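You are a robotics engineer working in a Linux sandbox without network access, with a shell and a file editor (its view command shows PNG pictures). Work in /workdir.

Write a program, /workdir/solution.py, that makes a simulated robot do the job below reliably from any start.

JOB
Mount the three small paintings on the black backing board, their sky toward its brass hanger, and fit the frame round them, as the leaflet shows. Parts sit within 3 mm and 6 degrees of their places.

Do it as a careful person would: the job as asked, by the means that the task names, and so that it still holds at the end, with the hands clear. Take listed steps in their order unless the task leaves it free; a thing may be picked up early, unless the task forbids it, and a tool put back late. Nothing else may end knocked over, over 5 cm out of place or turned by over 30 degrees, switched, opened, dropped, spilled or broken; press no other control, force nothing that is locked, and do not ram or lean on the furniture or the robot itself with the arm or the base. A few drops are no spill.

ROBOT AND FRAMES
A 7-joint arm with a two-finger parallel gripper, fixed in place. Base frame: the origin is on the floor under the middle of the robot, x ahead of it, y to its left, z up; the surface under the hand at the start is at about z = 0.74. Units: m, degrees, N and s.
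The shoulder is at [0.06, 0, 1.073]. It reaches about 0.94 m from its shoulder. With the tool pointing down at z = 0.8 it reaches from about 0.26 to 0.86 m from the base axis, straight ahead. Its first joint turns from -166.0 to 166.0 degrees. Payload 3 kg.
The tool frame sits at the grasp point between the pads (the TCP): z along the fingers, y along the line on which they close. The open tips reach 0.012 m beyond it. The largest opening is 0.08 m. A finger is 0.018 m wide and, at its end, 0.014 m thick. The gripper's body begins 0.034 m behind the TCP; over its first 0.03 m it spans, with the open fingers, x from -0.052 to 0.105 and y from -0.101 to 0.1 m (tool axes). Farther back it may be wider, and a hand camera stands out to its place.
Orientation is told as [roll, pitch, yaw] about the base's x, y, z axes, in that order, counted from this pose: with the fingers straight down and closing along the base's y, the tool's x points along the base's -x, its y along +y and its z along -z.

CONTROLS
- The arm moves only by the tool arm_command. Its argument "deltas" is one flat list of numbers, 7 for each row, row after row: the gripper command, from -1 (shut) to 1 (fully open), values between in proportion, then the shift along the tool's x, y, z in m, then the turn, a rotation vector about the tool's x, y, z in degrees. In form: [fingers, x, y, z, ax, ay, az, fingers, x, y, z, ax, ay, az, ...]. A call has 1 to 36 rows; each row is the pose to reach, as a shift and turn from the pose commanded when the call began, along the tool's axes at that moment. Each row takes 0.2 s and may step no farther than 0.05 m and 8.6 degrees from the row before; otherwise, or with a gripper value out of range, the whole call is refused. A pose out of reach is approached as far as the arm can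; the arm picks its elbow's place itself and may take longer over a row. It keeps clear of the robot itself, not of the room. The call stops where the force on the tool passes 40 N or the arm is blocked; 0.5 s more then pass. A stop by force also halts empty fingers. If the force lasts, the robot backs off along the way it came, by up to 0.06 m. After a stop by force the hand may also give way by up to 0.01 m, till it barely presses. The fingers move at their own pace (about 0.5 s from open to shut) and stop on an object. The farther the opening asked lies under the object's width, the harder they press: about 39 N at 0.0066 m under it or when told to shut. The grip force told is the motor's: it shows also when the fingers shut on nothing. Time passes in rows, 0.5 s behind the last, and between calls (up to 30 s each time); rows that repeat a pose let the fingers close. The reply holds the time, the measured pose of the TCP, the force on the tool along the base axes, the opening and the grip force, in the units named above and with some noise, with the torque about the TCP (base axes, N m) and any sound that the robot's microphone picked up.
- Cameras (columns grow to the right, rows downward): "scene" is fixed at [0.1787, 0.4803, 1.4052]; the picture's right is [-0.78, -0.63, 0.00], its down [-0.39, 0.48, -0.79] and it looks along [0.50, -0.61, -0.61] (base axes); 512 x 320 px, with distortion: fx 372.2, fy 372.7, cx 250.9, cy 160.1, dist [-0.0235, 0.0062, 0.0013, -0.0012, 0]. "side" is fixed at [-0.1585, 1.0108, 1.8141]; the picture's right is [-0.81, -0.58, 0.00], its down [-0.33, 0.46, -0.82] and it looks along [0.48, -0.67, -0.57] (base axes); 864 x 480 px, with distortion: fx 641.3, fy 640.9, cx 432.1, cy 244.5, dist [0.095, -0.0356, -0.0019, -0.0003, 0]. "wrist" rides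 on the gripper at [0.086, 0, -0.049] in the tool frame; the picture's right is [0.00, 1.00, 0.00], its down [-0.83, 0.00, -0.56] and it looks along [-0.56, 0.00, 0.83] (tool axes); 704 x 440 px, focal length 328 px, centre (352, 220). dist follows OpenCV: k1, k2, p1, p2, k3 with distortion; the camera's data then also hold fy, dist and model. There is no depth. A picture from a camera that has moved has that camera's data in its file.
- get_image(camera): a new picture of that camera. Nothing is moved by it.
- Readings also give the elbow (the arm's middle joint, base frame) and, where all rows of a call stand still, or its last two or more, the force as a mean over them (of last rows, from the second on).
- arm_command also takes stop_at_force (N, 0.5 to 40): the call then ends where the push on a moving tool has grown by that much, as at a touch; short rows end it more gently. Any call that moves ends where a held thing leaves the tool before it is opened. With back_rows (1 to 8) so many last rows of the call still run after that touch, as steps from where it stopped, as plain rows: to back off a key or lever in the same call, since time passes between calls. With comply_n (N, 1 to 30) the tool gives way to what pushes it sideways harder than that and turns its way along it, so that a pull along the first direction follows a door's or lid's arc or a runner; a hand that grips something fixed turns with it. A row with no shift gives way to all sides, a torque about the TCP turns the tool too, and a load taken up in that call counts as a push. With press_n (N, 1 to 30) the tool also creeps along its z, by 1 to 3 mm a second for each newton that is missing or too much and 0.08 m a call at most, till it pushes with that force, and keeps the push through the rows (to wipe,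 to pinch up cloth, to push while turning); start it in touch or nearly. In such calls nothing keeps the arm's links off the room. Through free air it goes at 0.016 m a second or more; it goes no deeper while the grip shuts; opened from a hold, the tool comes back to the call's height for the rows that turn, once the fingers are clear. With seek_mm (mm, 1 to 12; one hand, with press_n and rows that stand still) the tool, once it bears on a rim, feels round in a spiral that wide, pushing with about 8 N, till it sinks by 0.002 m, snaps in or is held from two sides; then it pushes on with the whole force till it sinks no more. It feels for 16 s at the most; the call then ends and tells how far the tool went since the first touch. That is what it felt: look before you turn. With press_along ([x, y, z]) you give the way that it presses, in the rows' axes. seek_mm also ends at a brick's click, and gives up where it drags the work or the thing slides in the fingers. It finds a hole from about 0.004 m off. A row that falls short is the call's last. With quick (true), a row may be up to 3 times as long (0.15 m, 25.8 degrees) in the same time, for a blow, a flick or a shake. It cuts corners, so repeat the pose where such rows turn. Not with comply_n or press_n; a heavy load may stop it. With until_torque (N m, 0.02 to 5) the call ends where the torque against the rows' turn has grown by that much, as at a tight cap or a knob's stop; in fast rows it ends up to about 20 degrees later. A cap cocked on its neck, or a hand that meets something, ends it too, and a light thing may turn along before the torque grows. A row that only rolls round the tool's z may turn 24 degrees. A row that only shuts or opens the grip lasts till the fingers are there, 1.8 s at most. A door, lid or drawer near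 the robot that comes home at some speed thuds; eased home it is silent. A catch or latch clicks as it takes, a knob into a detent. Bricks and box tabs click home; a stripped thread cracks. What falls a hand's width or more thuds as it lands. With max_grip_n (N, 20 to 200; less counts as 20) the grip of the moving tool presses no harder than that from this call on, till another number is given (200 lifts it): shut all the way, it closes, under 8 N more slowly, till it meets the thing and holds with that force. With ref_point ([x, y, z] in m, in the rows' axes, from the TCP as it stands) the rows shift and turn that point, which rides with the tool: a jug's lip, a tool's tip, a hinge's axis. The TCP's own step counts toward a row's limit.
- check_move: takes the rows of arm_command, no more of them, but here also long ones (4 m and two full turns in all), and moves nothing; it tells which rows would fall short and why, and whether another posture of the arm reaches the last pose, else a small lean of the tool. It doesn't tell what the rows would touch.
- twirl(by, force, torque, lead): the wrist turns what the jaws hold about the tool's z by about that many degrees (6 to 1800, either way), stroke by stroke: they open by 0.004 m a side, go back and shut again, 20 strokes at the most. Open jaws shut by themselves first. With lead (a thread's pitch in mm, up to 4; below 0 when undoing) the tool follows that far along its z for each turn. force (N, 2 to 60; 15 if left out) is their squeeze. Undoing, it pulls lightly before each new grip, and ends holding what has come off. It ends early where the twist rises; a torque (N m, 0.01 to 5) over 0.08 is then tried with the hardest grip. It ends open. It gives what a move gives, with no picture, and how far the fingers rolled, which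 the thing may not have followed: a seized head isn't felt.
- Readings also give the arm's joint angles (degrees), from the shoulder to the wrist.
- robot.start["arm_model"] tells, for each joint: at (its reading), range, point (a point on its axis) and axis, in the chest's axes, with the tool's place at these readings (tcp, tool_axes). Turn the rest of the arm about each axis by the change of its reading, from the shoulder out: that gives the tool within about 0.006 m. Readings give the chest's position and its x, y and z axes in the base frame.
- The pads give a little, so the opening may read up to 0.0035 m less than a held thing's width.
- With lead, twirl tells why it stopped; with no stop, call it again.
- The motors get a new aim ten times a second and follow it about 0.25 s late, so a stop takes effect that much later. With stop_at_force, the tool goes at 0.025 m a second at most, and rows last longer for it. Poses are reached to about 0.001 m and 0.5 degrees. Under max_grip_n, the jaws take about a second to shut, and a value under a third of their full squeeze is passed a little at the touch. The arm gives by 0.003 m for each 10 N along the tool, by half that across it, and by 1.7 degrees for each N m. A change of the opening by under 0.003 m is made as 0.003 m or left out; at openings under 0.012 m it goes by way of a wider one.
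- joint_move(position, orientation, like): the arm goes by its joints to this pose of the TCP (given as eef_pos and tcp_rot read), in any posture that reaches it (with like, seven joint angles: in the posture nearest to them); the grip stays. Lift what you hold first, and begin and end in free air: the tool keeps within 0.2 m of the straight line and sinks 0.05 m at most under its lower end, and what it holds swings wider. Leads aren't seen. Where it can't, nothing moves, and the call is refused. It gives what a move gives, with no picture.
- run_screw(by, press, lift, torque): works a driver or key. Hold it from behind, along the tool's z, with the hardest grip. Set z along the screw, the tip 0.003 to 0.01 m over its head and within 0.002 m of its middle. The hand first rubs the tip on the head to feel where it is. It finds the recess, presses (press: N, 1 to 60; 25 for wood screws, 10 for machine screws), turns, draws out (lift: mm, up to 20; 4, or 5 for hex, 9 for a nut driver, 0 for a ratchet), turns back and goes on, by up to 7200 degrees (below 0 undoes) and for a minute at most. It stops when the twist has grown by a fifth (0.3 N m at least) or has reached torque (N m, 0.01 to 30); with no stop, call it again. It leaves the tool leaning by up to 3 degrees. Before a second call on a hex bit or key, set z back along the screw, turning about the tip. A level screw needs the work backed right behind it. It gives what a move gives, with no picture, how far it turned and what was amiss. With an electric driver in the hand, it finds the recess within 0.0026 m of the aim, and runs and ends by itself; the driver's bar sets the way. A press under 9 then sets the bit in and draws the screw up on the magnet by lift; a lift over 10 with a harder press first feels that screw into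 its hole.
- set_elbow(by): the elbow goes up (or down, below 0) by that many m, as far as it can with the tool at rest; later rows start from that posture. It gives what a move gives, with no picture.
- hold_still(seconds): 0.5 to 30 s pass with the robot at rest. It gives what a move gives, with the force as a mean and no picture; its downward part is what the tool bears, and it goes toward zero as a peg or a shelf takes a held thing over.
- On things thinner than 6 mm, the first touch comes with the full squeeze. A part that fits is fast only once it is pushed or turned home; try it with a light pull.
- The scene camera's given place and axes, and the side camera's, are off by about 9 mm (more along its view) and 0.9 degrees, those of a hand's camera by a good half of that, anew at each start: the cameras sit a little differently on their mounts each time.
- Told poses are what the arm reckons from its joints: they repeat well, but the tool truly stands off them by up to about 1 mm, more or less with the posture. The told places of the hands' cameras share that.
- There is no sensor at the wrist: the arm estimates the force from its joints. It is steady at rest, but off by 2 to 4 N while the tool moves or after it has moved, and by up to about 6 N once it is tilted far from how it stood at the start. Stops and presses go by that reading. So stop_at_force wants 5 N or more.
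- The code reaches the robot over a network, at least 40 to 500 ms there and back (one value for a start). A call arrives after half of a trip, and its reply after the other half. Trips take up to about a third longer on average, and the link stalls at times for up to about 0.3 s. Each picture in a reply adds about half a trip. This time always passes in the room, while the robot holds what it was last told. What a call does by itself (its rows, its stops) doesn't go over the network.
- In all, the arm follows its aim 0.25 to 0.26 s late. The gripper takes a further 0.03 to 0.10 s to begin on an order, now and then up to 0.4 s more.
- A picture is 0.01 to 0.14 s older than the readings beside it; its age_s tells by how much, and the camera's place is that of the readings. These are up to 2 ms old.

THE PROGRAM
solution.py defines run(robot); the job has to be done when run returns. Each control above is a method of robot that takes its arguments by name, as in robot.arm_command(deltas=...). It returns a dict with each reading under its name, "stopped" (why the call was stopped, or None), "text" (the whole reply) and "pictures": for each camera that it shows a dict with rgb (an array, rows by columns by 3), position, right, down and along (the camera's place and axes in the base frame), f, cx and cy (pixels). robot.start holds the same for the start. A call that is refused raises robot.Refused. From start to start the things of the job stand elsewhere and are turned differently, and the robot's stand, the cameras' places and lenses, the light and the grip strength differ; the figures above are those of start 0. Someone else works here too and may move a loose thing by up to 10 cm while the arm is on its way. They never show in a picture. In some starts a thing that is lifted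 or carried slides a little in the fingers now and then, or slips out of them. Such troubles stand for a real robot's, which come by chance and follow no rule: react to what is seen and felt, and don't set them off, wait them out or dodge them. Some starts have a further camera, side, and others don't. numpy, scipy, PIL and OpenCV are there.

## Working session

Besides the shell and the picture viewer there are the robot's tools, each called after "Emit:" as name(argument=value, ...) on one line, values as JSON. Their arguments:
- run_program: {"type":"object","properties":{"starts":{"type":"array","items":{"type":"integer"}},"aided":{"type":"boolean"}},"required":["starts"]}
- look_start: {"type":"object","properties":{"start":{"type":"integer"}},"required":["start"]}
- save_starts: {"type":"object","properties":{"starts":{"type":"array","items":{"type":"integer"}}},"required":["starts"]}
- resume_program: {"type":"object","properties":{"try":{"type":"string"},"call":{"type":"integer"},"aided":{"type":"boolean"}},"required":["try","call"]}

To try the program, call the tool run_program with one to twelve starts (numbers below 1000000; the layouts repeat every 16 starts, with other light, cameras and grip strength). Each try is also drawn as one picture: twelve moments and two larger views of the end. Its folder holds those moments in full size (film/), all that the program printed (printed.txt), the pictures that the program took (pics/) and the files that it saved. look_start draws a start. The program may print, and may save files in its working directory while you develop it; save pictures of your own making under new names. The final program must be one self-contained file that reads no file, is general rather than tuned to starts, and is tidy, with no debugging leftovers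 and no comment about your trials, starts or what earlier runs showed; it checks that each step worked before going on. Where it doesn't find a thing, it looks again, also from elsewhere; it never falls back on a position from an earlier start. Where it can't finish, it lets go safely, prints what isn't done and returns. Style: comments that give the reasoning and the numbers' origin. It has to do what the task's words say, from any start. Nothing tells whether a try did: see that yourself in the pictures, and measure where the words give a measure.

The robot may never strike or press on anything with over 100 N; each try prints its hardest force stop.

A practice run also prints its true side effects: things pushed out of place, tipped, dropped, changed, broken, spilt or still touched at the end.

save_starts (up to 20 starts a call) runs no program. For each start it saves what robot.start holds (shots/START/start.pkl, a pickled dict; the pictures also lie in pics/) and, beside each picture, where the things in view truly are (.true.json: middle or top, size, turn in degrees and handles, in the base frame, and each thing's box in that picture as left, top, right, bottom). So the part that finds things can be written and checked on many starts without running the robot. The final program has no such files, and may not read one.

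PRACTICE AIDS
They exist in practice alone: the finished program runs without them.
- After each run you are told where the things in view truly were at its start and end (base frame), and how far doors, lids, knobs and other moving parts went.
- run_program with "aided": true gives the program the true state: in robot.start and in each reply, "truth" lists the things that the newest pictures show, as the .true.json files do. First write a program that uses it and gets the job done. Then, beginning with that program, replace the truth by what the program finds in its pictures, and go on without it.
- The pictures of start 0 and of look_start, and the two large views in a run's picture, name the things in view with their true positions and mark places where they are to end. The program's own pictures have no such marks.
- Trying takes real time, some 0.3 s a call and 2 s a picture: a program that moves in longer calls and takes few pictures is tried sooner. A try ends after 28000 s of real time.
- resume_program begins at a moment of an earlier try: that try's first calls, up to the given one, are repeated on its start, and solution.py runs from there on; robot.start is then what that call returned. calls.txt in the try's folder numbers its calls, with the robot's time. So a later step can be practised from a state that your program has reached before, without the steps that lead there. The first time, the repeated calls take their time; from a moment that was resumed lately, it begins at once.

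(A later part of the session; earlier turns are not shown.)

```bash
cd /workdir && wc -l src/*.py && cat src/a_geometry.py
```

```text
  268 src/a_geometry.py
  344 src/b_vision.py
  179 src/c_arm.py
  660 src/d_job.py
   53 src/z_debug.py
 1504 total
"""Mount three paintings on a backing board and fit the frame round them.

All measuring is done with the wrist camera. Each thing is a small model of convex solids:
a colour pattern finds it roughly, and a fit of its edges gives its pose to a few tenths of
a millimetre. The camera's own mounting is first calibrated on the backing board. Each part
is measured again in the fingers, in the same picture as the board, before it is lowered.

Poses are 4 x 4 matrices in the base frame. Lengths are in metres, angles in degrees.
"""
import collections
import heapq
import itertools

import cv2
import numpy as np
from scipy.spatial.transform import Rotation

MM = 0.001
TABLE = 0.74  # height of the table top, from the job sheet
TRAY_TOP = TABLE + 6 * MM


# --------------------------------------------------------------------------- poses

def shift(x=0.0, y=0.0, z=0.0):
    pose = np.eye(4)
    pose[:3, 3] = x, y, z
    return pose


def turn(axes, angles):
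    pose = np.eye(4)
    pose[:3, :3] = Rotation.from_euler(axes, angles, degrees=True).as_matrix()
    return pose


def flat(x, y, z, yaw):
    return shift(x, y, z) @ turn("z", yaw)


def twist(step):
    """The pose for a shift (m) and a rotation vector (rad)."""
    pose = shift(*step[:3])
    pose[:3, :3] = Rotation.from_rotvec(step[3:]).as_matrix()
    return pose


def untwist(pose):
    return np.r_[pose[:3, 3], Rotation.from_matrix(pose[:3, :3]).as_rotvec()]


def apart(a, b):
    """Distance and angle between two poses."""
    step = untwist(inv(a) @ b)
    return np.linalg.norm(step[:3]), np.degrees(np.linalg.norm(step[3:]))


def carry(pose, points):
    return points @ pose[:3, :3].T + pose[:3, 3]


def yaw_of(pose):
    return np.degrees(np.arctan2(pose[1, 0], pose[0, 0]))


def tilt_of(pose):
    return np.degrees(np.arccos(np.clip(pose[2, 2], -1, 1)))


def roll_of(pose):
    return np.degrees(np.arctan2(pose[2, 1], pose[2, 2]))


def grid(xs, ys, zs):
    return np.array(list(itertools.product(xs, ys, zs)), float)


inv = np.linalg.inv
UP = np.array([0.0, 0.0, 1.0])
DOWN = np.diag([-1.0, 1.0, -1.0, 1.0])  # the tool's axes at roll = pitch = yaw = 0


# --------------------------------------------------------------------------- models

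class Solid:
    """An upright convex prism, given in mm. `top` and `side` name the colour cues of its faces.

    `creased` tells whether the edges between two visible faces show in a picture.
    """

    def __init__(self, outline, low, high, top, side, creased=True):
        outline = np.array(outline, float) * MM
        along = np.roll(outline, -1, axis=0) - outline
        walls = np.c_[along[:, 1], -along[:, 0], np.zeros(len(along))]
        walls /= np.linalg.norm(walls, axis=1, keepdims=True)
        foot = np.c_[outline, np.full(len(outline), low * MM)]
        head = np.c_[outline, np.full(len(outline), high * MM)]
        self.corners = np.r_[foot, head]
        self.normals = np.r_[walls, [UP, -UP]]
        self.offsets = np.r_[(walls * foot).sum(1), high * MM, -low * MM]
        self.creased, self.height = creased, (high - low) * MM
        self.edges = []  # two ends, then the normal and cue of the faces to the left and right
        for i, wall in enumerate(walls):
            j = (i + 1) % len(walls)
            self.edges += [(head[i], head[j], UP, top, wall, side),
                           (foot[j], foot[i], -UP, side, wall, side),
                           (foot[j], head[j], wall, side, walls[j], side)]

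    def holds(self, points, margin):
        return (points @ self.normals.T < self.offsets + margin).all(-1)

    def hides(self, eye, points):
        """Whether the line of sight to each point passes through the solid."""
        rate = (points - eye) @ self.normals.T
        room = self.offsets - 0.3 * MM - self.normals @ eye  # shrunk: its own edges stay visible
        at = room / np.where(np.abs(rate) < 1e-9, 1e-9, rate)
        enter = np.where(rate <= -1e-9, at, 0).max(1)
        leave = np.where(rate > -1e-9, at, 1).min(1)
        return enter < np.minimum(leave, 1)


class Model:
    """A rigid thing: its solids, points along their edges, and its colour pattern.

    The pattern is a list of (x, y, z, cue, weight) in mm; a negative weight forbids the cue.
    """

    def __init__(self, name, solids, pattern):
        self.name, self.solids, self.pattern = name, solids, pattern
        rows = []
        for solid in solids:
            for a, b, *faces in solid.edges:
                length = np.linalg.norm(b - a)
                # Corners are rounded and blurred, so the points keep off them. The square root
                # keeps long edges from outvoting the short ones that fix the lengthwise place.
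                margin = min(2.5 * MM, 0.4 * length)
                count = 4 * int(1.5 * np.sqrt(length / MM)) if length > 10 * MM else 4
                spots, pitch = np.linspace(margin, length - margin, count + 1, retstep=True)
                rows += [(a + (b - a) * spot / length, rank, pitch, (b - a) / length, length,
                          solid.height, solid.creased, *faces) for rank, spot in enumerate(spots)]
        (self.points, self.ranks, self.pitches, self.tangents, self.spans, self.depths,
         self.creased, normal_a, cue_a, normal_b, cue_b) = map(np.array, zip(*rows))
        self.normals = np.stack([normal_a, normal_b], 1)
        self.cues = np.array([[CUES.index(a), CUES.index(b)] for a, b in zip(cue_a, cue_b)])
        self.corners = np.concatenate([solid.corners for solid in solids])

    def middle(self, pose):
        return carry(pose, self.corners.mean(0))


def occupied(points, things, margin=0.0):
    """Which points lie in the main solid of one of the (model, pose) things."""
    return np.any([model.solids[0].holds(carry(inv(pose), points), margin)
                   for model, pose in things], axis=0)


def box(x, y, length, width):
    return [(x - length / 2, y - width / 2), (x + length / 2, y - width / 2),
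            (x + length / 2, y + width / 2), (x - length / 2, y + width / 2)]


CUES = ["wood", "gilt", "paint", "grey", "black", "tray", "table", "paper",
        "green", "warm", "sky", "sea"]

# Sizes (mm) are those of the edges as the camera sees them; rounding makes them some 0.5 mm
# less than the parts' full sizes. A model's origin is the middle of its underside. Its +y
# points to the hanger (board), the sky (painting) or the gilt inner side (moulding).
PLATE_TOP = 9 * MM
BLOCKS = (-76, 0, 76)
PEG_HEIGHT = 9 * MM  # above the plate; the blocks stand 7 mm high
PEGS = [(x * sx, y * sy) for x, y in ((127, 18), (85, 41)) for sx in (-1, 1) for sy in (-1, 1)]


def board_model():
    plate = Solid(box(0, 0, 274.1, 102), 0.2, 8.4, "black", "black", creased=False)
    blocks = [Solid(box(x, 0, 43.7, 23.7), 8.6, 15.2, "wood", "wood") for x in BLOCKS]
    # A peg is 6 mm thick; its last millimetre is chamfered and hardly shows in the outline.
    octagon = 3.1 * np.array([(np.cos(a), np.sin(a)) for a in np.arange(8) * np.pi / 4])
    pegs = [Solid(octagon + place, 8.7, 17, "wood", "wood", creased=False) for place in PEGS]
    pattern = [(x, y, 9, "black", 1) for x in range(-120, 121, 20) for y in (-30, 30)]
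    pattern += [(x, 0, 9, "black", 2) for x in (-115, -38, 38, 115)]
    pattern += [(x + dx, 0, 15, "wood", 2) for x in BLOCKS for dx in (-14, 0, 14)]
    pattern += [(x, y, 9, "black", -1) for x in range(-120, 121, 40) for y in (-62, 62)]
    pattern += [(x, 62, 3, "gilt", 3) for x in (-7, 7)]  # the brass hanger
    return Model("backing board", [plate] + blocks + pegs, pattern)


def tray_model():
    """One of the two thin boards on which the parts are laid out; its lip is at the far end."""
    plate = Solid(box(0, 0, 219.6, 299.6), 0.2, 5.8, "tray", "tray", creased=False)
    lip = Solid(box(0, 146, 219.6, 7.6), 6, 17.8, "wood", "wood")
    pattern = [(x, y, 6, "tray", 1) for x in range(-100, 101, 50) for y in range(-140, 131, 45)]
    pattern += [(x, y, 6, "tray", -1) for x in (-120, 120) for y in range(-140, 131, 45)]
    pattern += [(x, -160, 6, "tray", -1) for x in range(-100, 101, 50)]
    pattern += [(x, 146, 18, "wood", 1) for x in range(-100, 101, 50)]
    return Model("tray", [plate, lip], pattern)


def painting_model(name, rows):
    """`rows` is the picture in 10 mm cells, sky first: green, warm, light and dark blue."""
    cue = {"g": "green", "o": "warm", "l": "sky", "d": "sea"}
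    pattern = [(10 * i - 30, 20 - 10 * j, 16, cue[cell], 1)
               for j, row in enumerate(rows) for i, cell in enumerate(row) if cell in cue]
    model = Model(name, [Solid(box(0, 0, 69.5, 49.5), 0.5, 16, "paint", "grey")], pattern)
    model.length, model.width, model.height = 70 * MM, 50 * MM, 16 * MM
    model.markings = [(np.array(mark[:3]) * MM, UP, mark[3], True) for mark in pattern]
    return model


def moulding_model(name, length):
    outer, inner = length / 2 - 0.5, length / 2 - 20.1
    body = Solid([(-outer, -9.9), (outer, -9.9), (inner, 9.9), (-inner, 9.9)], 0.5, 25.9,
                 "wood", "wood")
    gilt_edge = grid((-inner, inner), (3.4,), (25.9,)) * MM
    body.edges.append((*gilt_edge, UP, "gilt", -UP, "wood"))
    xs = np.linspace(-inner, inner, 9)
    pattern = [(x, y, 24, "wood", 1) for x in xs for y in (-6, 0, 6)]
    pattern += [(x, y, 24, "wood", -0.4) for x in xs for y in (-22, 22)]
    pattern += [(s * (inner + 8), 0, 24, "wood", 1) for s in (-1, 1)]
    pattern += [(s * (outer + d), 0, 24, "wood", -1) for s in (-1, 1) for d in (5, 15)]
    model = Model(name, [body], pattern)
    model.length, model.width, model.height = length * MM, 20 * MM, 26 * MM
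    # Gilt on one strip and nowhere else tells the top from the three other long faces.
    strips = [(y, z, (0, 0, up)) for y in (-6.3, 6.3) for z, up in ((26, 1), (0, -1))]
    strips += [(10 * side, z, (0, side, 0)) for side in (-1, 1) for z in (5, 21)]
    model.markings = [(np.array([x, y, z]) * MM, normal, "gilt", (y, z) == (6.3, 26))
                      for x in xs for y, z, normal in strips]
    return model


BOARD = board_model()
TRAY = tray_model()
LIGHTHOUSE = painting_model("lighthouse painting",
                            ["ooo.ooo", "gg..ooo", "ggg..oo", "gggggg.", "ggggggg"])
SUNSET = painting_model("sunset painting",
                        ["oooooo.", "oooooo.", "ooooooo", "dd...dd", "dd...dd"])
BOAT = painting_model("sailing boat painting",
                      ["lllllll", ".ll.lll", "oll..ll", "dd...dd", "dd...dd"])
LONG = moulding_model("long moulding", 273)
SHORT = moulding_model("short moulding", 101)
PAINTINGS = (LIGHTHOUSE, SUNSET, BOAT)

# How a part rests: its quarter turns about its length away from upright, the middle of the
# face that is down (in the part's frame, z up), and its width and height as it rests.
Stance = collections.namedtuple("Stance", "quarters foot width height")


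def stance_of(model, pose):
    quarters = (round(roll_of(pose) / 90) + 1) % 4 - 1
    width, height = (model.height, model.width) if quarters % 2 else (model.width, model.height)
    foot = shift(z=model.height / 2) @ turn("x", -90 * quarters) @ shift(z=-height / 2)
    return Stance(quarters, foot, width, height)


# The leaflet is an A3 sheet that leans back on a foot, 265 mm high; 20 mm are added at either
# side. Its origin is the middle of its lower edge, and +y points to its back.
LEAFLET = Solid([(0, 0), (193, 0), (125, 265)], -230, 230, "paper", "paper")
LEAFLET_AXES = turn("xz", (90, 90))
LEAFLET_PATTERN = [(x, y, 0, "paper", weight) for x in range(-200, 201, 25)
                   for y, weight in ((10, 1), (-10, -1))]
LEAFLET_PATTERN += [(x, 10, 0, "paper", -2) for x in (-230, 230)]

# The leaflet's steps in their order, each with the part's seat on the board.
STEPS = [(model, flat(x * MM, y * MM, PLATE_TOP, yaw)) for model, x, y, yaw in (
    (LIGHTHOUSE, BLOCKS[0], 0, 0), (SUNSET, BLOCKS[1], 0, 0), (BOAT, BLOCKS[2], 0, 0),
    (LONG, 0, 41, 180), (LONG, 0, -41, 0), (SHORT, -127, 0, -90), (SHORT, 127, 0, 90))]
```

```bash
cd /workdir && cat src/b_vision.py
```

```text
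# --------------------------------------------------------------------------- pictures

def ramp(value, zero, one):
    return np.clip((value - zero) / (one - zero), 0, 1)


def colour_cues(rgb):
    """How well (0 to 1) each pixel fits each cue; `rgb` is 1, 1, 1 on the bare table.

    Ratios of the channels hardly change with light and shade. With u = log(R/G) and
    v = log(G/B), the hue v/u is 0.75 on a tray, 1.1 to 1.5 on wood and 2.7 on gilt. Grey
    things lie at (u, v) = (0.08, -0.03), the green hill at (-0.6, 0.7), the boat's sky at
    v = -0.35 and the sea at v = -0.7. The board is 0.43 times as bright as the table.
    """
    log = np.log(rgb + 0.01)
    u, v, bright = log[..., 0] - log[..., 1], log[..., 1] - log[..., 2], rgb.max(-1)
    hue = v / np.maximum(u, 0.05)
    neutral = ramp(np.hypot(u - 0.06, v + 0.02), 0.24, 0.14)
    yellowish = ramp(hue, 0.88, 1.05) * ramp(v, 0.12, 0.22) * ramp(u, -0.05, 0.03)
    cue = {
        "wood": yellowish * ramp(u, 0.6, 0.5),
        "gilt": yellowish * ramp(hue, 1.6, 2.0),
        "grey": neutral * ramp(bright, 0.2, 0.35),
        "black": neutral * ramp(bright, 0.68, 0.55),
        "tray": ramp(hue, 1.05, 0.88) * ramp(hue, 0.3, 0.5) * ramp(u, 0.15, 0.25),
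        "table": ramp(np.hypot(u, v), 0.12, 0.06) * ramp(bright, 0.35, 0.5),
        "paper": neutral * ramp(u, 0.03, 0.07) * ramp(bright, 0.6, 0.8),
        "green": ramp(u, -0.15, -0.3) * ramp(v, 0.2, 0.35),
        "warm": yellowish * ramp(bright, 0.7, 0.9),
        "sky": ramp(v, -0.12, -0.2) * ramp(v, -0.58, -0.48) * ramp(u, 0.1, 0.0),
        "sea": ramp(v, -0.48, -0.58) * ramp(u, 0.0, -0.15),
    }
    cue["paint"] = np.minimum(cue["green"] + cue["warm"] + cue["sky"] + cue["sea"], 1)
    return np.stack([cue[name] for name in CUES], -1).astype(np.float32)


def finger_corners(gap, side):
    """A finger in the tool frame: 18 x 14 mm at its tip, thicker toward the gripper's body."""
    corners = np.r_[grid((-9, 9), (0, 14), (12,)), grid((-11, 11), (0, 27), (-34,))] * MM
    return (corners + (0, gap / 2, 0)) * (1, side, 1)


def pose_of_picture(picture):
    axes = np.c_[picture["right"], picture["down"], picture["along"]]
    pose = shift(*picture["position"])
    pose[:3, :3] = Rotation.from_matrix(axes).as_matrix()
    return pose


class Camera:
    """What is common to all wrist pictures: the mounting and the colour of the table."""

    def __init__(self, picture, tool):
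        self.told_mount = inv(tool) @ pose_of_picture(picture)
        self.error = np.eye(4)  # from the told pose to the true one
        self.calibrated = False
        self.table = None

    def balance(self, picture):
        """The table fills most of a wide view, so the median is its colour."""
        self.table = np.median(picture["rgb"].reshape(-1, 3), axis=0).astype(np.float32)


class View:
    """One wrist picture."""

    def __init__(self, camera, picture, gap):
        self.camera, self.focal = camera, picture["f"]
        self.centre = np.array([picture["cx"], picture["cy"]]) - 0.5  # pixel centres at integers
        self.told = pose_of_picture(picture)
        self.tool = self.told @ inv(camera.told_mount)
        rgb = picture["rgb"].astype(np.float32) / camera.table
        self.cues = colour_cues(cv2.GaussianBlur(rgb, (0, 0), 0.7))
        # Edges are measured with the gamma undone, else the lens's blur widens bright things.
        self.light = cv2.GaussianBlur(rgb ** 2.2, (0, 0), 0.7)
        self.open = np.zeros(rgb.shape[:2], np.float32)  # 1 where no finger is in the way
        self.open[3:-3, 3:-3] = 1
        for side in (-1, 1):
            self.open[self.outline(carry(self.tool, finger_corners(gap, side)), 6)] = 0

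    @property
    def pose(self):
        return self.told @ self.camera.error

    def pixels(self, points):
        seen = carry(inv(self.pose), points)
        depth = np.maximum(seen[..., 2:], 0.005)  # what lies behind lands far outside the picture
        return (seen[..., :2] / depth * self.focal + self.centre).astype(np.float32)

    def outline(self, points, grow=0):
        """The mask of the points' convex hull, grown by so many pixels."""
        hull = np.round(cv2.convexHull(self.pixels(points)) * 8).astype(np.int32)
        mask = cv2.fillConvexPoly(np.zeros(self.open.shape, np.uint8), hull, 1, shift=3)
        if grow:
            cv2.polylines(mask, [hull], True, 1, 2 * grow, shift=3)
        return mask > 0

    def cue(self, name):
        return np.ascontiguousarray(self.cues[..., CUES.index(name)])

    def shows(self, points, things=()):
        """Which points are in the picture, behind neither a finger nor a (model, pose) thing."""
        shown = sample(self.open, self.pixels(points)) > 0.99
        for model, pose in things:
            eye, local = carry(inv(pose), self.pose[:3, 3]), carry(inv(pose), points[shown])
            shown[shown] = ~np.any([solid.hides(eye, local) for solid in model.solids], axis=0)
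        return shown


def sample(image, pixels):
    flat_pixels = pixels.reshape(len(pixels), -1, 2).astype(np.float32)
    values = cv2.remap(image, flat_pixels, None, cv2.INTER_LINEAR)
    return values.reshape(pixels.shape[:-1] + image.shape[2:])


# --------------------------------------------------------------------------- finding

def search(views, pattern, area, floor, known=(), count=1, cell=4 * MM, turn_step=5):
    """The best places for a colour pattern in area = (x0, x1, y0, y1), as (score, flat pose).

    The pictures are mapped onto level planes, in which the pattern is tried at every cell and
    turn. A perfect match scores 1. The `known` things are left out of the pictures.
    """
    pad = int(max(np.hypot(x, y) for x, y, *_ in pattern) * MM / cell) + 1
    xs = np.arange(area[0] - pad * cell, area[1] + pad * cell, cell)
    ys = np.arange(area[2] - pad * cell, area[3] + pad * cell, cell)
    plans = {}
    for z in {mark[2] for mark in pattern}:
        plane = np.stack(np.meshgrid(xs, ys, floor + z * MM, indexing="ij"), -1)[:, :, 0]
        # Taken 3 mm lower, so that known things whose tops lie in the plane are left out too.
        shown = [view.shows(plane - 3 * MM * UP, known) for view in views]
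        for cue in {mark[3] for mark in pattern if mark[2] == z}:
            total = sum(mask * sample(view.cue(cue), view.pixels(plane))
                        for view, mask in zip(views, shown))
            plans[z, cue] = (total + 0.005) / (sum(shown) + 0.01)  # unseen counts as a half
    nx, ny = len(xs) - 2 * pad, len(ys) - 2 * pad
    best, best_yaw = np.full((nx, ny), -1e3), np.zeros((nx, ny))
    places = np.array([(x, y, 0) for x, y, *_ in pattern]) * MM / cell
    for yaw in np.arange(0, 360, turn_step):
        score = np.zeros((nx, ny), np.float32)
        cells = np.round(carry(turn("z", yaw), places)).astype(int) + pad
        for (i, j, _), (_, _, z, cue, weight) in zip(cells, pattern):
            score += weight * plans[z, cue][i:i + nx, j:j + ny]
        best_yaw[score > best] = yaw
        best = np.maximum(best, score)
    best /= sum(max(mark[4], 0) for mark in pattern)
    found, near = [], int(20 * MM / cell)
    for _ in range(count):
        i, j = np.unravel_index(best.argmax(), best.shape)
        found.append((best[i, j], flat(xs[i + pad], ys[j + pad], floor, best_yaw[i, j])))
        best[max(i - near, 0):i + near + 1, max(j - near, 0):j + near + 1] = -1e3
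    return found


def find_edges(view, model, pose, things, radius):
    """Look for the model's edges within `radius` (m) of where `pose` puts them.

    Creases between faces of one colour are easily mistaken; they are used only when close.
    Returns the model's points in view, the pixels found, the edges' normals in the picture,
    and which of the points met an edge at all.
    """
    eye = view.pose[:3, 3]
    sight = carry(inv(pose), eye) - model.points
    distance = np.linalg.norm(sight, axis=1)
    scale = view.focal / distance  # pixels per metre
    # How wide (pixels) the faces beside each edge look, taking them as deep as their solid is
    # high. A face under 4 pixels is a sliver in shade; the edge of its wide neighbour shows.
    facing = np.einsum("nfk,nk->nf", model.normals, sight) / distance[:, None]
    widths = facing * (model.depths * scale)[:, None]
    sliver = 4 * model.creased
    front = widths.argmax(1)
    outline = (widths.min(1) < sliver) | (model.cues[:, 0] != model.cues[:, 1])
    use = (widths.max(1) > sliver) | (facing.max(1) > 0.5)
    use &= outline | (model.creased & (radius < 2.5 * MM))
    use &= (model.spans * scale > 4) & (model.spans > radius)  # else it can't be told apart
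    points = carry(pose, model.points)
    pixels = view.pixels(points)
    along = view.pixels(carry(pose, model.points + MM * model.tangents)) - pixels
    stretch = np.linalg.norm(along, axis=1) / MM  # pixels per metre along the edge
    stride = np.minimum(8 // (model.pitches * stretch + 1e-6) + 1, 4)  # some 8 pixels apart
    use &= (stretch > 0.25 * scale) & (model.ranks % stride == stride // 2)
    use[use] = view.shows(points[use], things)
    if not use.any():
        return np.zeros((0, 3)), np.zeros((0, 2)), np.zeros((0, 2)), np.zeros(0, bool)

    index = np.flatnonzero(use)
    pixels, along, front, outline = pixels[use], along[use], front[use], outline[use]
    along /= np.linalg.norm(along, axis=1, keepdims=True)
    # The normal points away from the face that is turned most to the camera.
    normal = np.c_[-along[:, 1], along[:, 0]] * (1 - 2 * front[:, None])

    reach = max(2.0, radius * np.median(scale[use]))
    offsets = np.arange(-np.ceil(reach) - 2, np.ceil(reach) + 2.1, 0.5)
    line = pixels[:, None] + offsets[:, None] * normal[:, None]
    colour = np.mean([sample(view.light, line + k * along[:, None]) for k in (-1.5, 0, 1.5)], 0)
    rise = np.linalg.norm(colour[:, 6:-2] - colour[:, 2:-6], axis=-1)
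    contrast = rise / (2.2 * np.sqrt(colour[:, 4:-4].max(-1) + 0.01))  # as the eye would rate it
    # An edge counts by its contrast, if the right colour lies inside it. On an outline it
    # counts less if the same colour lies outside too: that would be wood grain or a brush stroke.
    own = np.zeros(line.shape[:2], np.float32)
    for cue in np.unique(model.cues[index, front]):
        rows = model.cues[index, front] == cue
        own[rows] = sample(view.cue(CUES[cue]), line[rows])
    inside, outside = own[:, :-8], own[:, 8:]
    offsets = offsets[4:-4]
    merit = np.sqrt(contrast) * (0.1 + inside) * (1 - 0.7 * outside * outline[:, None])
    merit *= np.exp(-0.5 * (offsets / reach) ** 2) * (sample(view.open, line)[:, 4:-4] > 0.99)
    peak = np.zeros_like(merit, bool)
    peak[:, 1:-1] = (rise[:, 1:-1] >= rise[:, :-2]) & (rise[:, 1:-1] > rise[:, 2:])
    at = np.clip((merit * peak).argmax(1), 1, len(offsets) - 2)
    rows = np.arange(len(index))
    before, top, after = (rise[rows, at + k] for k in (-1, 0, 1))
    # Strong colours bleed across an edge by 2 pixels or so. Wood grain has a contrast of 0.02.
    coloured = np.maximum(inside[rows, at], inside[rows, np.maximum(at - 3, 0)]) > 0.2
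    met = peak[rows, at] & coloured & (contrast[rows, at] > 0.04)
    offset = offsets[at] + 0.25 * (before - after) / np.minimum(before - 2 * top + after, -1e-6)
    return model.points[index], pixels + offset[:, None] * normal, normal, met


def slack(shifts, turns):
    """How far (mm, degrees) a pose may be from its first guess, along the thing's own axes."""
    return np.r_[np.broadcast_to(shifts, 3) * MM, np.radians(np.broadcast_to(turns, 3))]


def lying(pose, across, up, tilt, yaw):
    """The slack of a thing that rests on something, whichever of its faces is down."""
    upward = pose[2, :3] ** 2
    return slack(across + (up - across) * upward, tilt + (yaw - tilt) * upward)


# `hits` counts the edge points that were met within a pixel or 0.6 mm, `share` is their share.
Fit = collections.namedtuple("Fit", "pose hits share")


def fit(views, model, guess, spread, others=(), radius=8 * MM, riders=(), pivot=shift(),
        calibrate=False):
    """Move the model until its edges lie on those in the pictures (Gauss-Newton, robust).

    `others` are things that may hide it, `riders` things that sit on it and move with it.
    `spread` is the slack of `pivot`, a pose in the model's frame. With `calibrate`, the camera's
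    mounting error is fitted along with the pose.
    """
    pose = guess = guess @ pivot
    camera = views[0].camera
    error_before = camera.error
    firm = 1 / np.r_[spread, slack(10, 1.5) if calibrate else slack(1e-6, 1e-6)] ** 2
    members = [(member, inv(pivot) @ place) for member, place in [(model, shift()), *riders]]
    radii = [radius]
    while radii[-1] > 0.7 * MM:
        radii.append(radii[-1] * 0.6)
    for radius in radii + radii[-1:]:
        things = [(member, pose @ place) for member, place in members] + list(others)
        edges = [(view, place, *find_edges(view, member, pose @ place, things, radius))
                 for view in views for member, place in members]
        for _ in range(4):
            slopes, misses, hits, weights = [], [], [], []
            for view, place, points, pixels, normal, met in edges:
                points, to_camera = carry(place, points), inv(view.pose) @ pose
                seen = carry(to_camera, points)
                scale = view.focal / seen[:, 2]
                miss = ((seen[:, :2] * scale[:, None] + view.centre - pixels) * normal).sum(1)
                slope = scale[:, None] * np.c_[normal, -(normal * seen[:, :2]).sum(1) / seen[:, 2]]
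                own = slope @ to_camera[:3, :3]
                slopes.append(np.c_[own, np.cross(points, own), -slope, np.cross(slope, seen)])
                misses.append(miss)
                hits.append(met & (np.abs(miss) < np.maximum(1, 0.6 * MM * scale)))
                weights.append(met / (1 + (miss / np.maximum(0.5, 0.35 * radius * scale)) ** 2))
            slope, miss, hit, weight = map(np.concatenate, (slopes, misses, hits, weights))
            off = np.r_[untwist(inv(guess) @ pose), untwist(inv(error_before) @ camera.error)]
            step = -np.linalg.solve((slope.T * weight) @ slope + np.diag(firm),
                                    slope.T @ (weight * miss) + firm * off)
            pose = pose @ twist(step[:6])
            if calibrate:
                camera.error = camera.error @ twist(step[6:])
    return Fit(pose @ inv(pivot), hit.sum(), hit.sum() / max(len(hit), 20))


def likeness(views, model, pose, known=()):
    """How well (0 to 1) the colours on a part's faces are those of its markings."""
    points, normals, cues, wanted = map(np.array, zip(*model.markings))
    found = np.full(len(points), -1.0)
    for view in views:  # glare can wash a colour out in one view, so the best view counts
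        sight = carry(inv(pose), view.pose[:3, 3]) - points
        facing = (sight * normals).sum(1) > 0.2 * np.linalg.norm(sight, axis=1)
        pixels = view.pixels(carry(pose, points))
        shown = facing & view.shows(carry(pose, points), known)
        for cue in set(cues):
            marks = shown & (cues == cue)
            found[marks] = np.maximum(found, sample(view.cue(cue), pixels))[marks]
    seen = found >= 0
    if seen.sum() < 3:
        return 0
    # A whole strip of gilt that is missing, or in the wrong place, takes half off a moulding.
    right = found[seen & wanted].mean() if (seen & wanted).sum() > 2 else 1
    if wanted.all():
        return right
    return 0.5 + 0.5 * right - 0.5 * found[seen & ~wanted].sum() / wanted.sum()


def is_it(views, model, pose, known=()):
    """Whether the part at the pose is this one, the right way round, and no other painting."""
    rivals = [likeness(views, other, pose @ turn("z", yaw), known)
              for other in PAINTINGS for yaw in (0, 180) if model in PAINTINGS]
    return likeness(views, model, pose, known) >= max(rivals + [0.7])


def attitudes(model, guess, rolls, alongs):
    """The ways a part may lie where its pattern was found: a moulding rolled, or end for end."""
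    if model in PAINTINGS:
        return [guess @ turn("x", roll) for roll in rolls if abs(roll) < 45]
    poses = []
    for yaw, roll, along in itertools.product((0, 180), rolls, alongs):
        rolled = turn("x", roll) @ shift(z=-model.height / 2)
        poses.append(guess @ flat(along, 0, -carry(rolled, model.corners)[:, 2].min(), yaw) @ rolled)
    return poses


def find_parts(views, model, area, known, floor=TRAY_TOP, cell=4 * MM, count=5):
    """The fits of all parts of one kind in the area that are not yet known, the best first."""
    def merit(found):
        leaning = abs((roll_of(found.pose) + 45) % 90 - 45) > 15  # rare, so it needs more proof
        return found.share + 0.5 * likeness(views, model, found.pose, known) - 0.08 * leaning

    fits = []
    for score, guess in search(views, model.pattern, area, floor, known, count, cell):
        taken = list(known) + [(model, found.pose) for found in fits]
        if score < 0.55 or occupied(guess[:3, 3] + 10 * MM * UP, taken):
            continue
        tries = []
        # First as if it lay on one of its faces; if that fits only in part, leaning as well.
        for rolls, alongs in (((0, 90, -90, 180), (0,)), (range(-150, 181, 30), (-0.012, 0.012))):
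            rough = [fit(views, model, pose, lying(pose, 10, 4, 3, 8), known, 12 * MM)
                     for pose in attitudes(model, guess, rolls, alongs)]
            tries += [fit(views, model, found.pose, slack(10, 8), known, 4 * MM)
                      for found in sorted(rough, key=merit)[-3:]]
            best = max(tries, key=merit)
            if not 0.45 < best.share < 0.85:
                break
        if (best.share > 0.6 and is_it(views, model, best.pose, known)
                and not occupied(model.middle(best.pose), taken)):
            fits.append(best)
    return sorted(fits, key=lambda found: -found.share)
```

```bash
cd /workdir && cat src/c_arm.py
```

```text
# --------------------------------------------------------------------------- the arm

class Trouble(Exception):
    """A step went wrong in a way that a fresh look and another try may mend."""


SHOULDER = np.array([0.06, 0.0, 1.073])
FINGERTIP = 11.5 * MM  # beyond the TCP


def azimuth(point):
    return np.degrees(np.arctan2(point[1], point[0] - SHOULDER[0]))


def wrist_turn(tool):
    """The tool's yaw from the arm's own direction; the last joint allows -119 to 209."""
    _, _, z, w = Rotation.from_matrix((tool @ DOWN)[:3, :3]).as_quat()
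    return (2 * np.degrees(np.arctan2(z, w)) - azimuth(tool[:3, 3]) + 135) % 360 - 135


def reachable(tool, spare=1.0):
    """A quick test from the arm's build, to sort out poses before check_move is asked.

    The wrist lies 0.207 m behind the TCP and 0.088 m off the tool's axis, and at most 0.719 m
    from the shoulder. At its limits the arm is slow to settle, so `spare` times 12 mm of reach
    and 4 degrees of the last joint are kept in hand.
    """
    flange = tool[:3, 3] - 0.207 * tool[:3, 2]
    x, y, z = tool[:3, :3].T @ (SHOULDER - flange)
    return (np.hypot(np.hypot(x, y) - 0.088, z) < 0.719 - 0.012 * spare
            and np.hypot(*flange[:2]) > 0.31 + 0.02 * spare
            and abs(wrist_turn(tool) - 45) < 164 - 4 * spare)


def strain(tool):
    """About how near (0 to 1) the last joint comes to its ends; 1 and more is past them.

    That joint turns with the forearm as seen along the tool. At full stretch the forearm comes
    from some 0.33 m above the shoulder, unless the arm swings its elbow aside.
    """
    x, y, _ = tool[:3, :3].T @ (SHOULDER + 0.33 * UP - tool[:3, 3] + 0.207 * tool[:3, 2])
    return abs((np.degrees(np.arctan2(y, x)) + 135) % 360 - 180) / 164


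def drawn_back(tool, distance):
    return shift(*(-distance * turn("z", azimuth(tool[:3, 3]))[:3, 0])) @ tool


def between(start, goal, shares):
    """Poses on the straight way; the tool turns the way round that the last joint allows."""
    ends = []
    for pose in (start, goal):
        yaw = wrist_turn(pose) + azimuth(pose[:3, 3])
        ends.append(np.r_[pose[:3, 3], yaw, untwist(turn("z", -yaw) @ pose @ DOWN)[3:]])
    states = [ends[0] + (ends[1] - ends[0]) * share for share in shares]
    return [flat(*state[:4]) @ twist(np.r_[0, 0, 0, state[4:]]) @ DOWN for state in states]


def way_length(start, goal):
    """Distance and angle along the way that between() takes."""
    poses = between(start, goal, np.linspace(0, 1, 5))
    return np.sum([apart(a, b) for a, b in zip(poses, poses[1:])], axis=0)


def aim(target, distance, yaw, down):
    """The tool pose whose camera looks at the target, `down` degrees below the level."""
    tool = turn("yz", (down - 56, yaw)) @ DOWN  # with the fingers upright it looks 56 down
    eye = np.array([0.086, 0, -0.049]) + distance * np.array([-0.56, 0, 0.83])
    return shift(*(np.asarray(target) - carry(tool, eye))) @ tool


def finger_points(gap):
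    """Points 3 mm apart on both fingertips, and on the fingers' outer faces."""
    tip = grid(np.linspace(-9, 9, 7), np.linspace(0, 14, 6), (FINGERTIP / MM,))
    back = np.array([(x, 14 + (12 - z) * 0.28, z) for x in (-9, 0, 9) for z in (6, 0, -6, -12)])
    points = np.r_[tip, back] * MM + (0, gap / 2, 0)
    return np.r_[points, points * (1, -1, 1)]


# The underside of the gripper's body as the job sheet gives it, then the wrist behind it.
BODY = np.r_[grid(np.linspace(-52, 105, 8), np.linspace(-100, 100, 11), (-34,)),
             grid((-52, 105), (-100, 0, 100), (-100,)),
             grid((-65, 0, 65), (-65, 0, 65), (-160, -230))] * MM


class Arm:
    """Moves, grip and pictures, with the latest readings.

    The tool's pose as told with a picture differs from the arm's reading by up to a millimetre,
    depending on the posture. Things are measured in pictures, so `skew` converts to that.
    """

    def __init__(self, robot):
        self.robot, self.grip, self.load = robot, 1.0, None
        self.skew = np.eye(4)
        self.read(robot.start)
        self.command = self.reading
        self.camera = Camera(robot.start["pictures"]["wrist"], self.reading)

    @property
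    def tool(self):
        return self.reading @ self.skew

    def read(self, reply):
        self.reading = shift(*reply["eef_pos"]) @ turn("xyz", reply["tcp_rot"]) @ DOWN
        self.gap, self.elbow = reply["finger_gap"], reply["elbow"][2]

    def rows(self, poses):
        steps = [untwist(inv(self.command) @ pose @ inv(self.skew)) for pose in poses]
        return [float(value) for step in steps
                for value in (self.grip, *step[:3], *np.degrees(step[3:]))]

    def send(self, poses, **options):
        reply = self.robot.arm_command(deltas=self.rows(poses), **options)
        self.read(reply)
        # Rows count from the commanded pose, which the reply doesn't tell. The joints stick within
        # 0.5 mm of it, so it is reckoned here and only drawn gently toward the reading.
        sent = poses[-1] @ inv(self.skew)
        distance, angle = apart(sent, self.reading)
        trust = 1 if reply["stopped"] or distance > 2 * MM or angle > 1.2 else 0.2
        self.command = sent @ twist(trust * untwist(inv(sent) @ self.reading))
        if self.load and self.gap < self.load.width - 4 * MM:
            name, self.load = self.load.name, None
            raise Trouble(f"the {name} slipped out of the fingers")
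        return reply["stopped"]

    def can_go(self, *goals):
        """Whether check_move finds the straight ways through these poses in reach."""
        poses = [pose for a, b in zip((self.tool, *goals), goals)
                 for pose in between(a, b, np.linspace(0, 1, 9)[1:])]
        try:
            return "every row is in reach" in self.robot.check_move(deltas=self.rows(poses))["text"]
        except self.robot.Refused:
            return False

    def raise_elbow(self):
        """The elbow sinks as the wrist turns to and fro, and a low elbow fouls the robot's body."""
        self.read(self.robot.set_elbow(by=0.3))
        self.command = self.reading

    def move(self, goal, retry=True):
        """Through free air, easing in and out; more gently with a part in the fingers."""
        pace = (0.03, 6.5) if self.load else (0.045, 8.0)  # m and degrees a row, at the fastest
        needed = 1.5 * (way_length(self.tool, goal) / pace).max()  # easing peaks at 1.5 x the mean
        calls = int(needed / 32) + 1
        shares = np.linspace(0, 1, int(needed / calls) + 3)[1:]
        for stage in between(self.tool, goal, np.arange(1, calls + 1) / calls):
            poses = between(self.tool, stage, shares ** 2 * (3 - 2 * shares))
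            if self.send(poses + [stage]):  # the repeated row lets the arm settle
                raise Trouble("the arm met something on its way")
            distance, angle = apart(self.tool, stage)
            if distance > 6 * MM or angle > 3:
                if not retry:
                    raise Trouble("a pose was out of reach")
                self.raise_elbow()
                return self.move(goal, False)

    def feel(self, goal, force=8, step=1.5 * MM):
        """Toward the goal until something pushes back with `force` N; tells if it did."""
        count = int(min(apart(self.tool, goal)[0] / step, 35)) + 1
        poses = between(self.tool, goal, np.arange(1, count + 1) / count)
        return bool(self.send(poses, stop_at_force=force))

    def open_to(self, gap):
        self.grip, self.load = float(np.clip(gap / 0.04 - 1, -1, 1)), None
        self.send([self.command @ self.skew] * 2)

    def rise(self, height):
        self.move(shift(z=height) @ self.tool)

    def picture(self):
        return self.robot.get_image(camera="wrist")["pictures"]["wrist"]

    def look(self):
        view = View(self.camera, self.picture(), self.gap)
        self.skew = inv(self.reading) @ view.tool
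        return view
```

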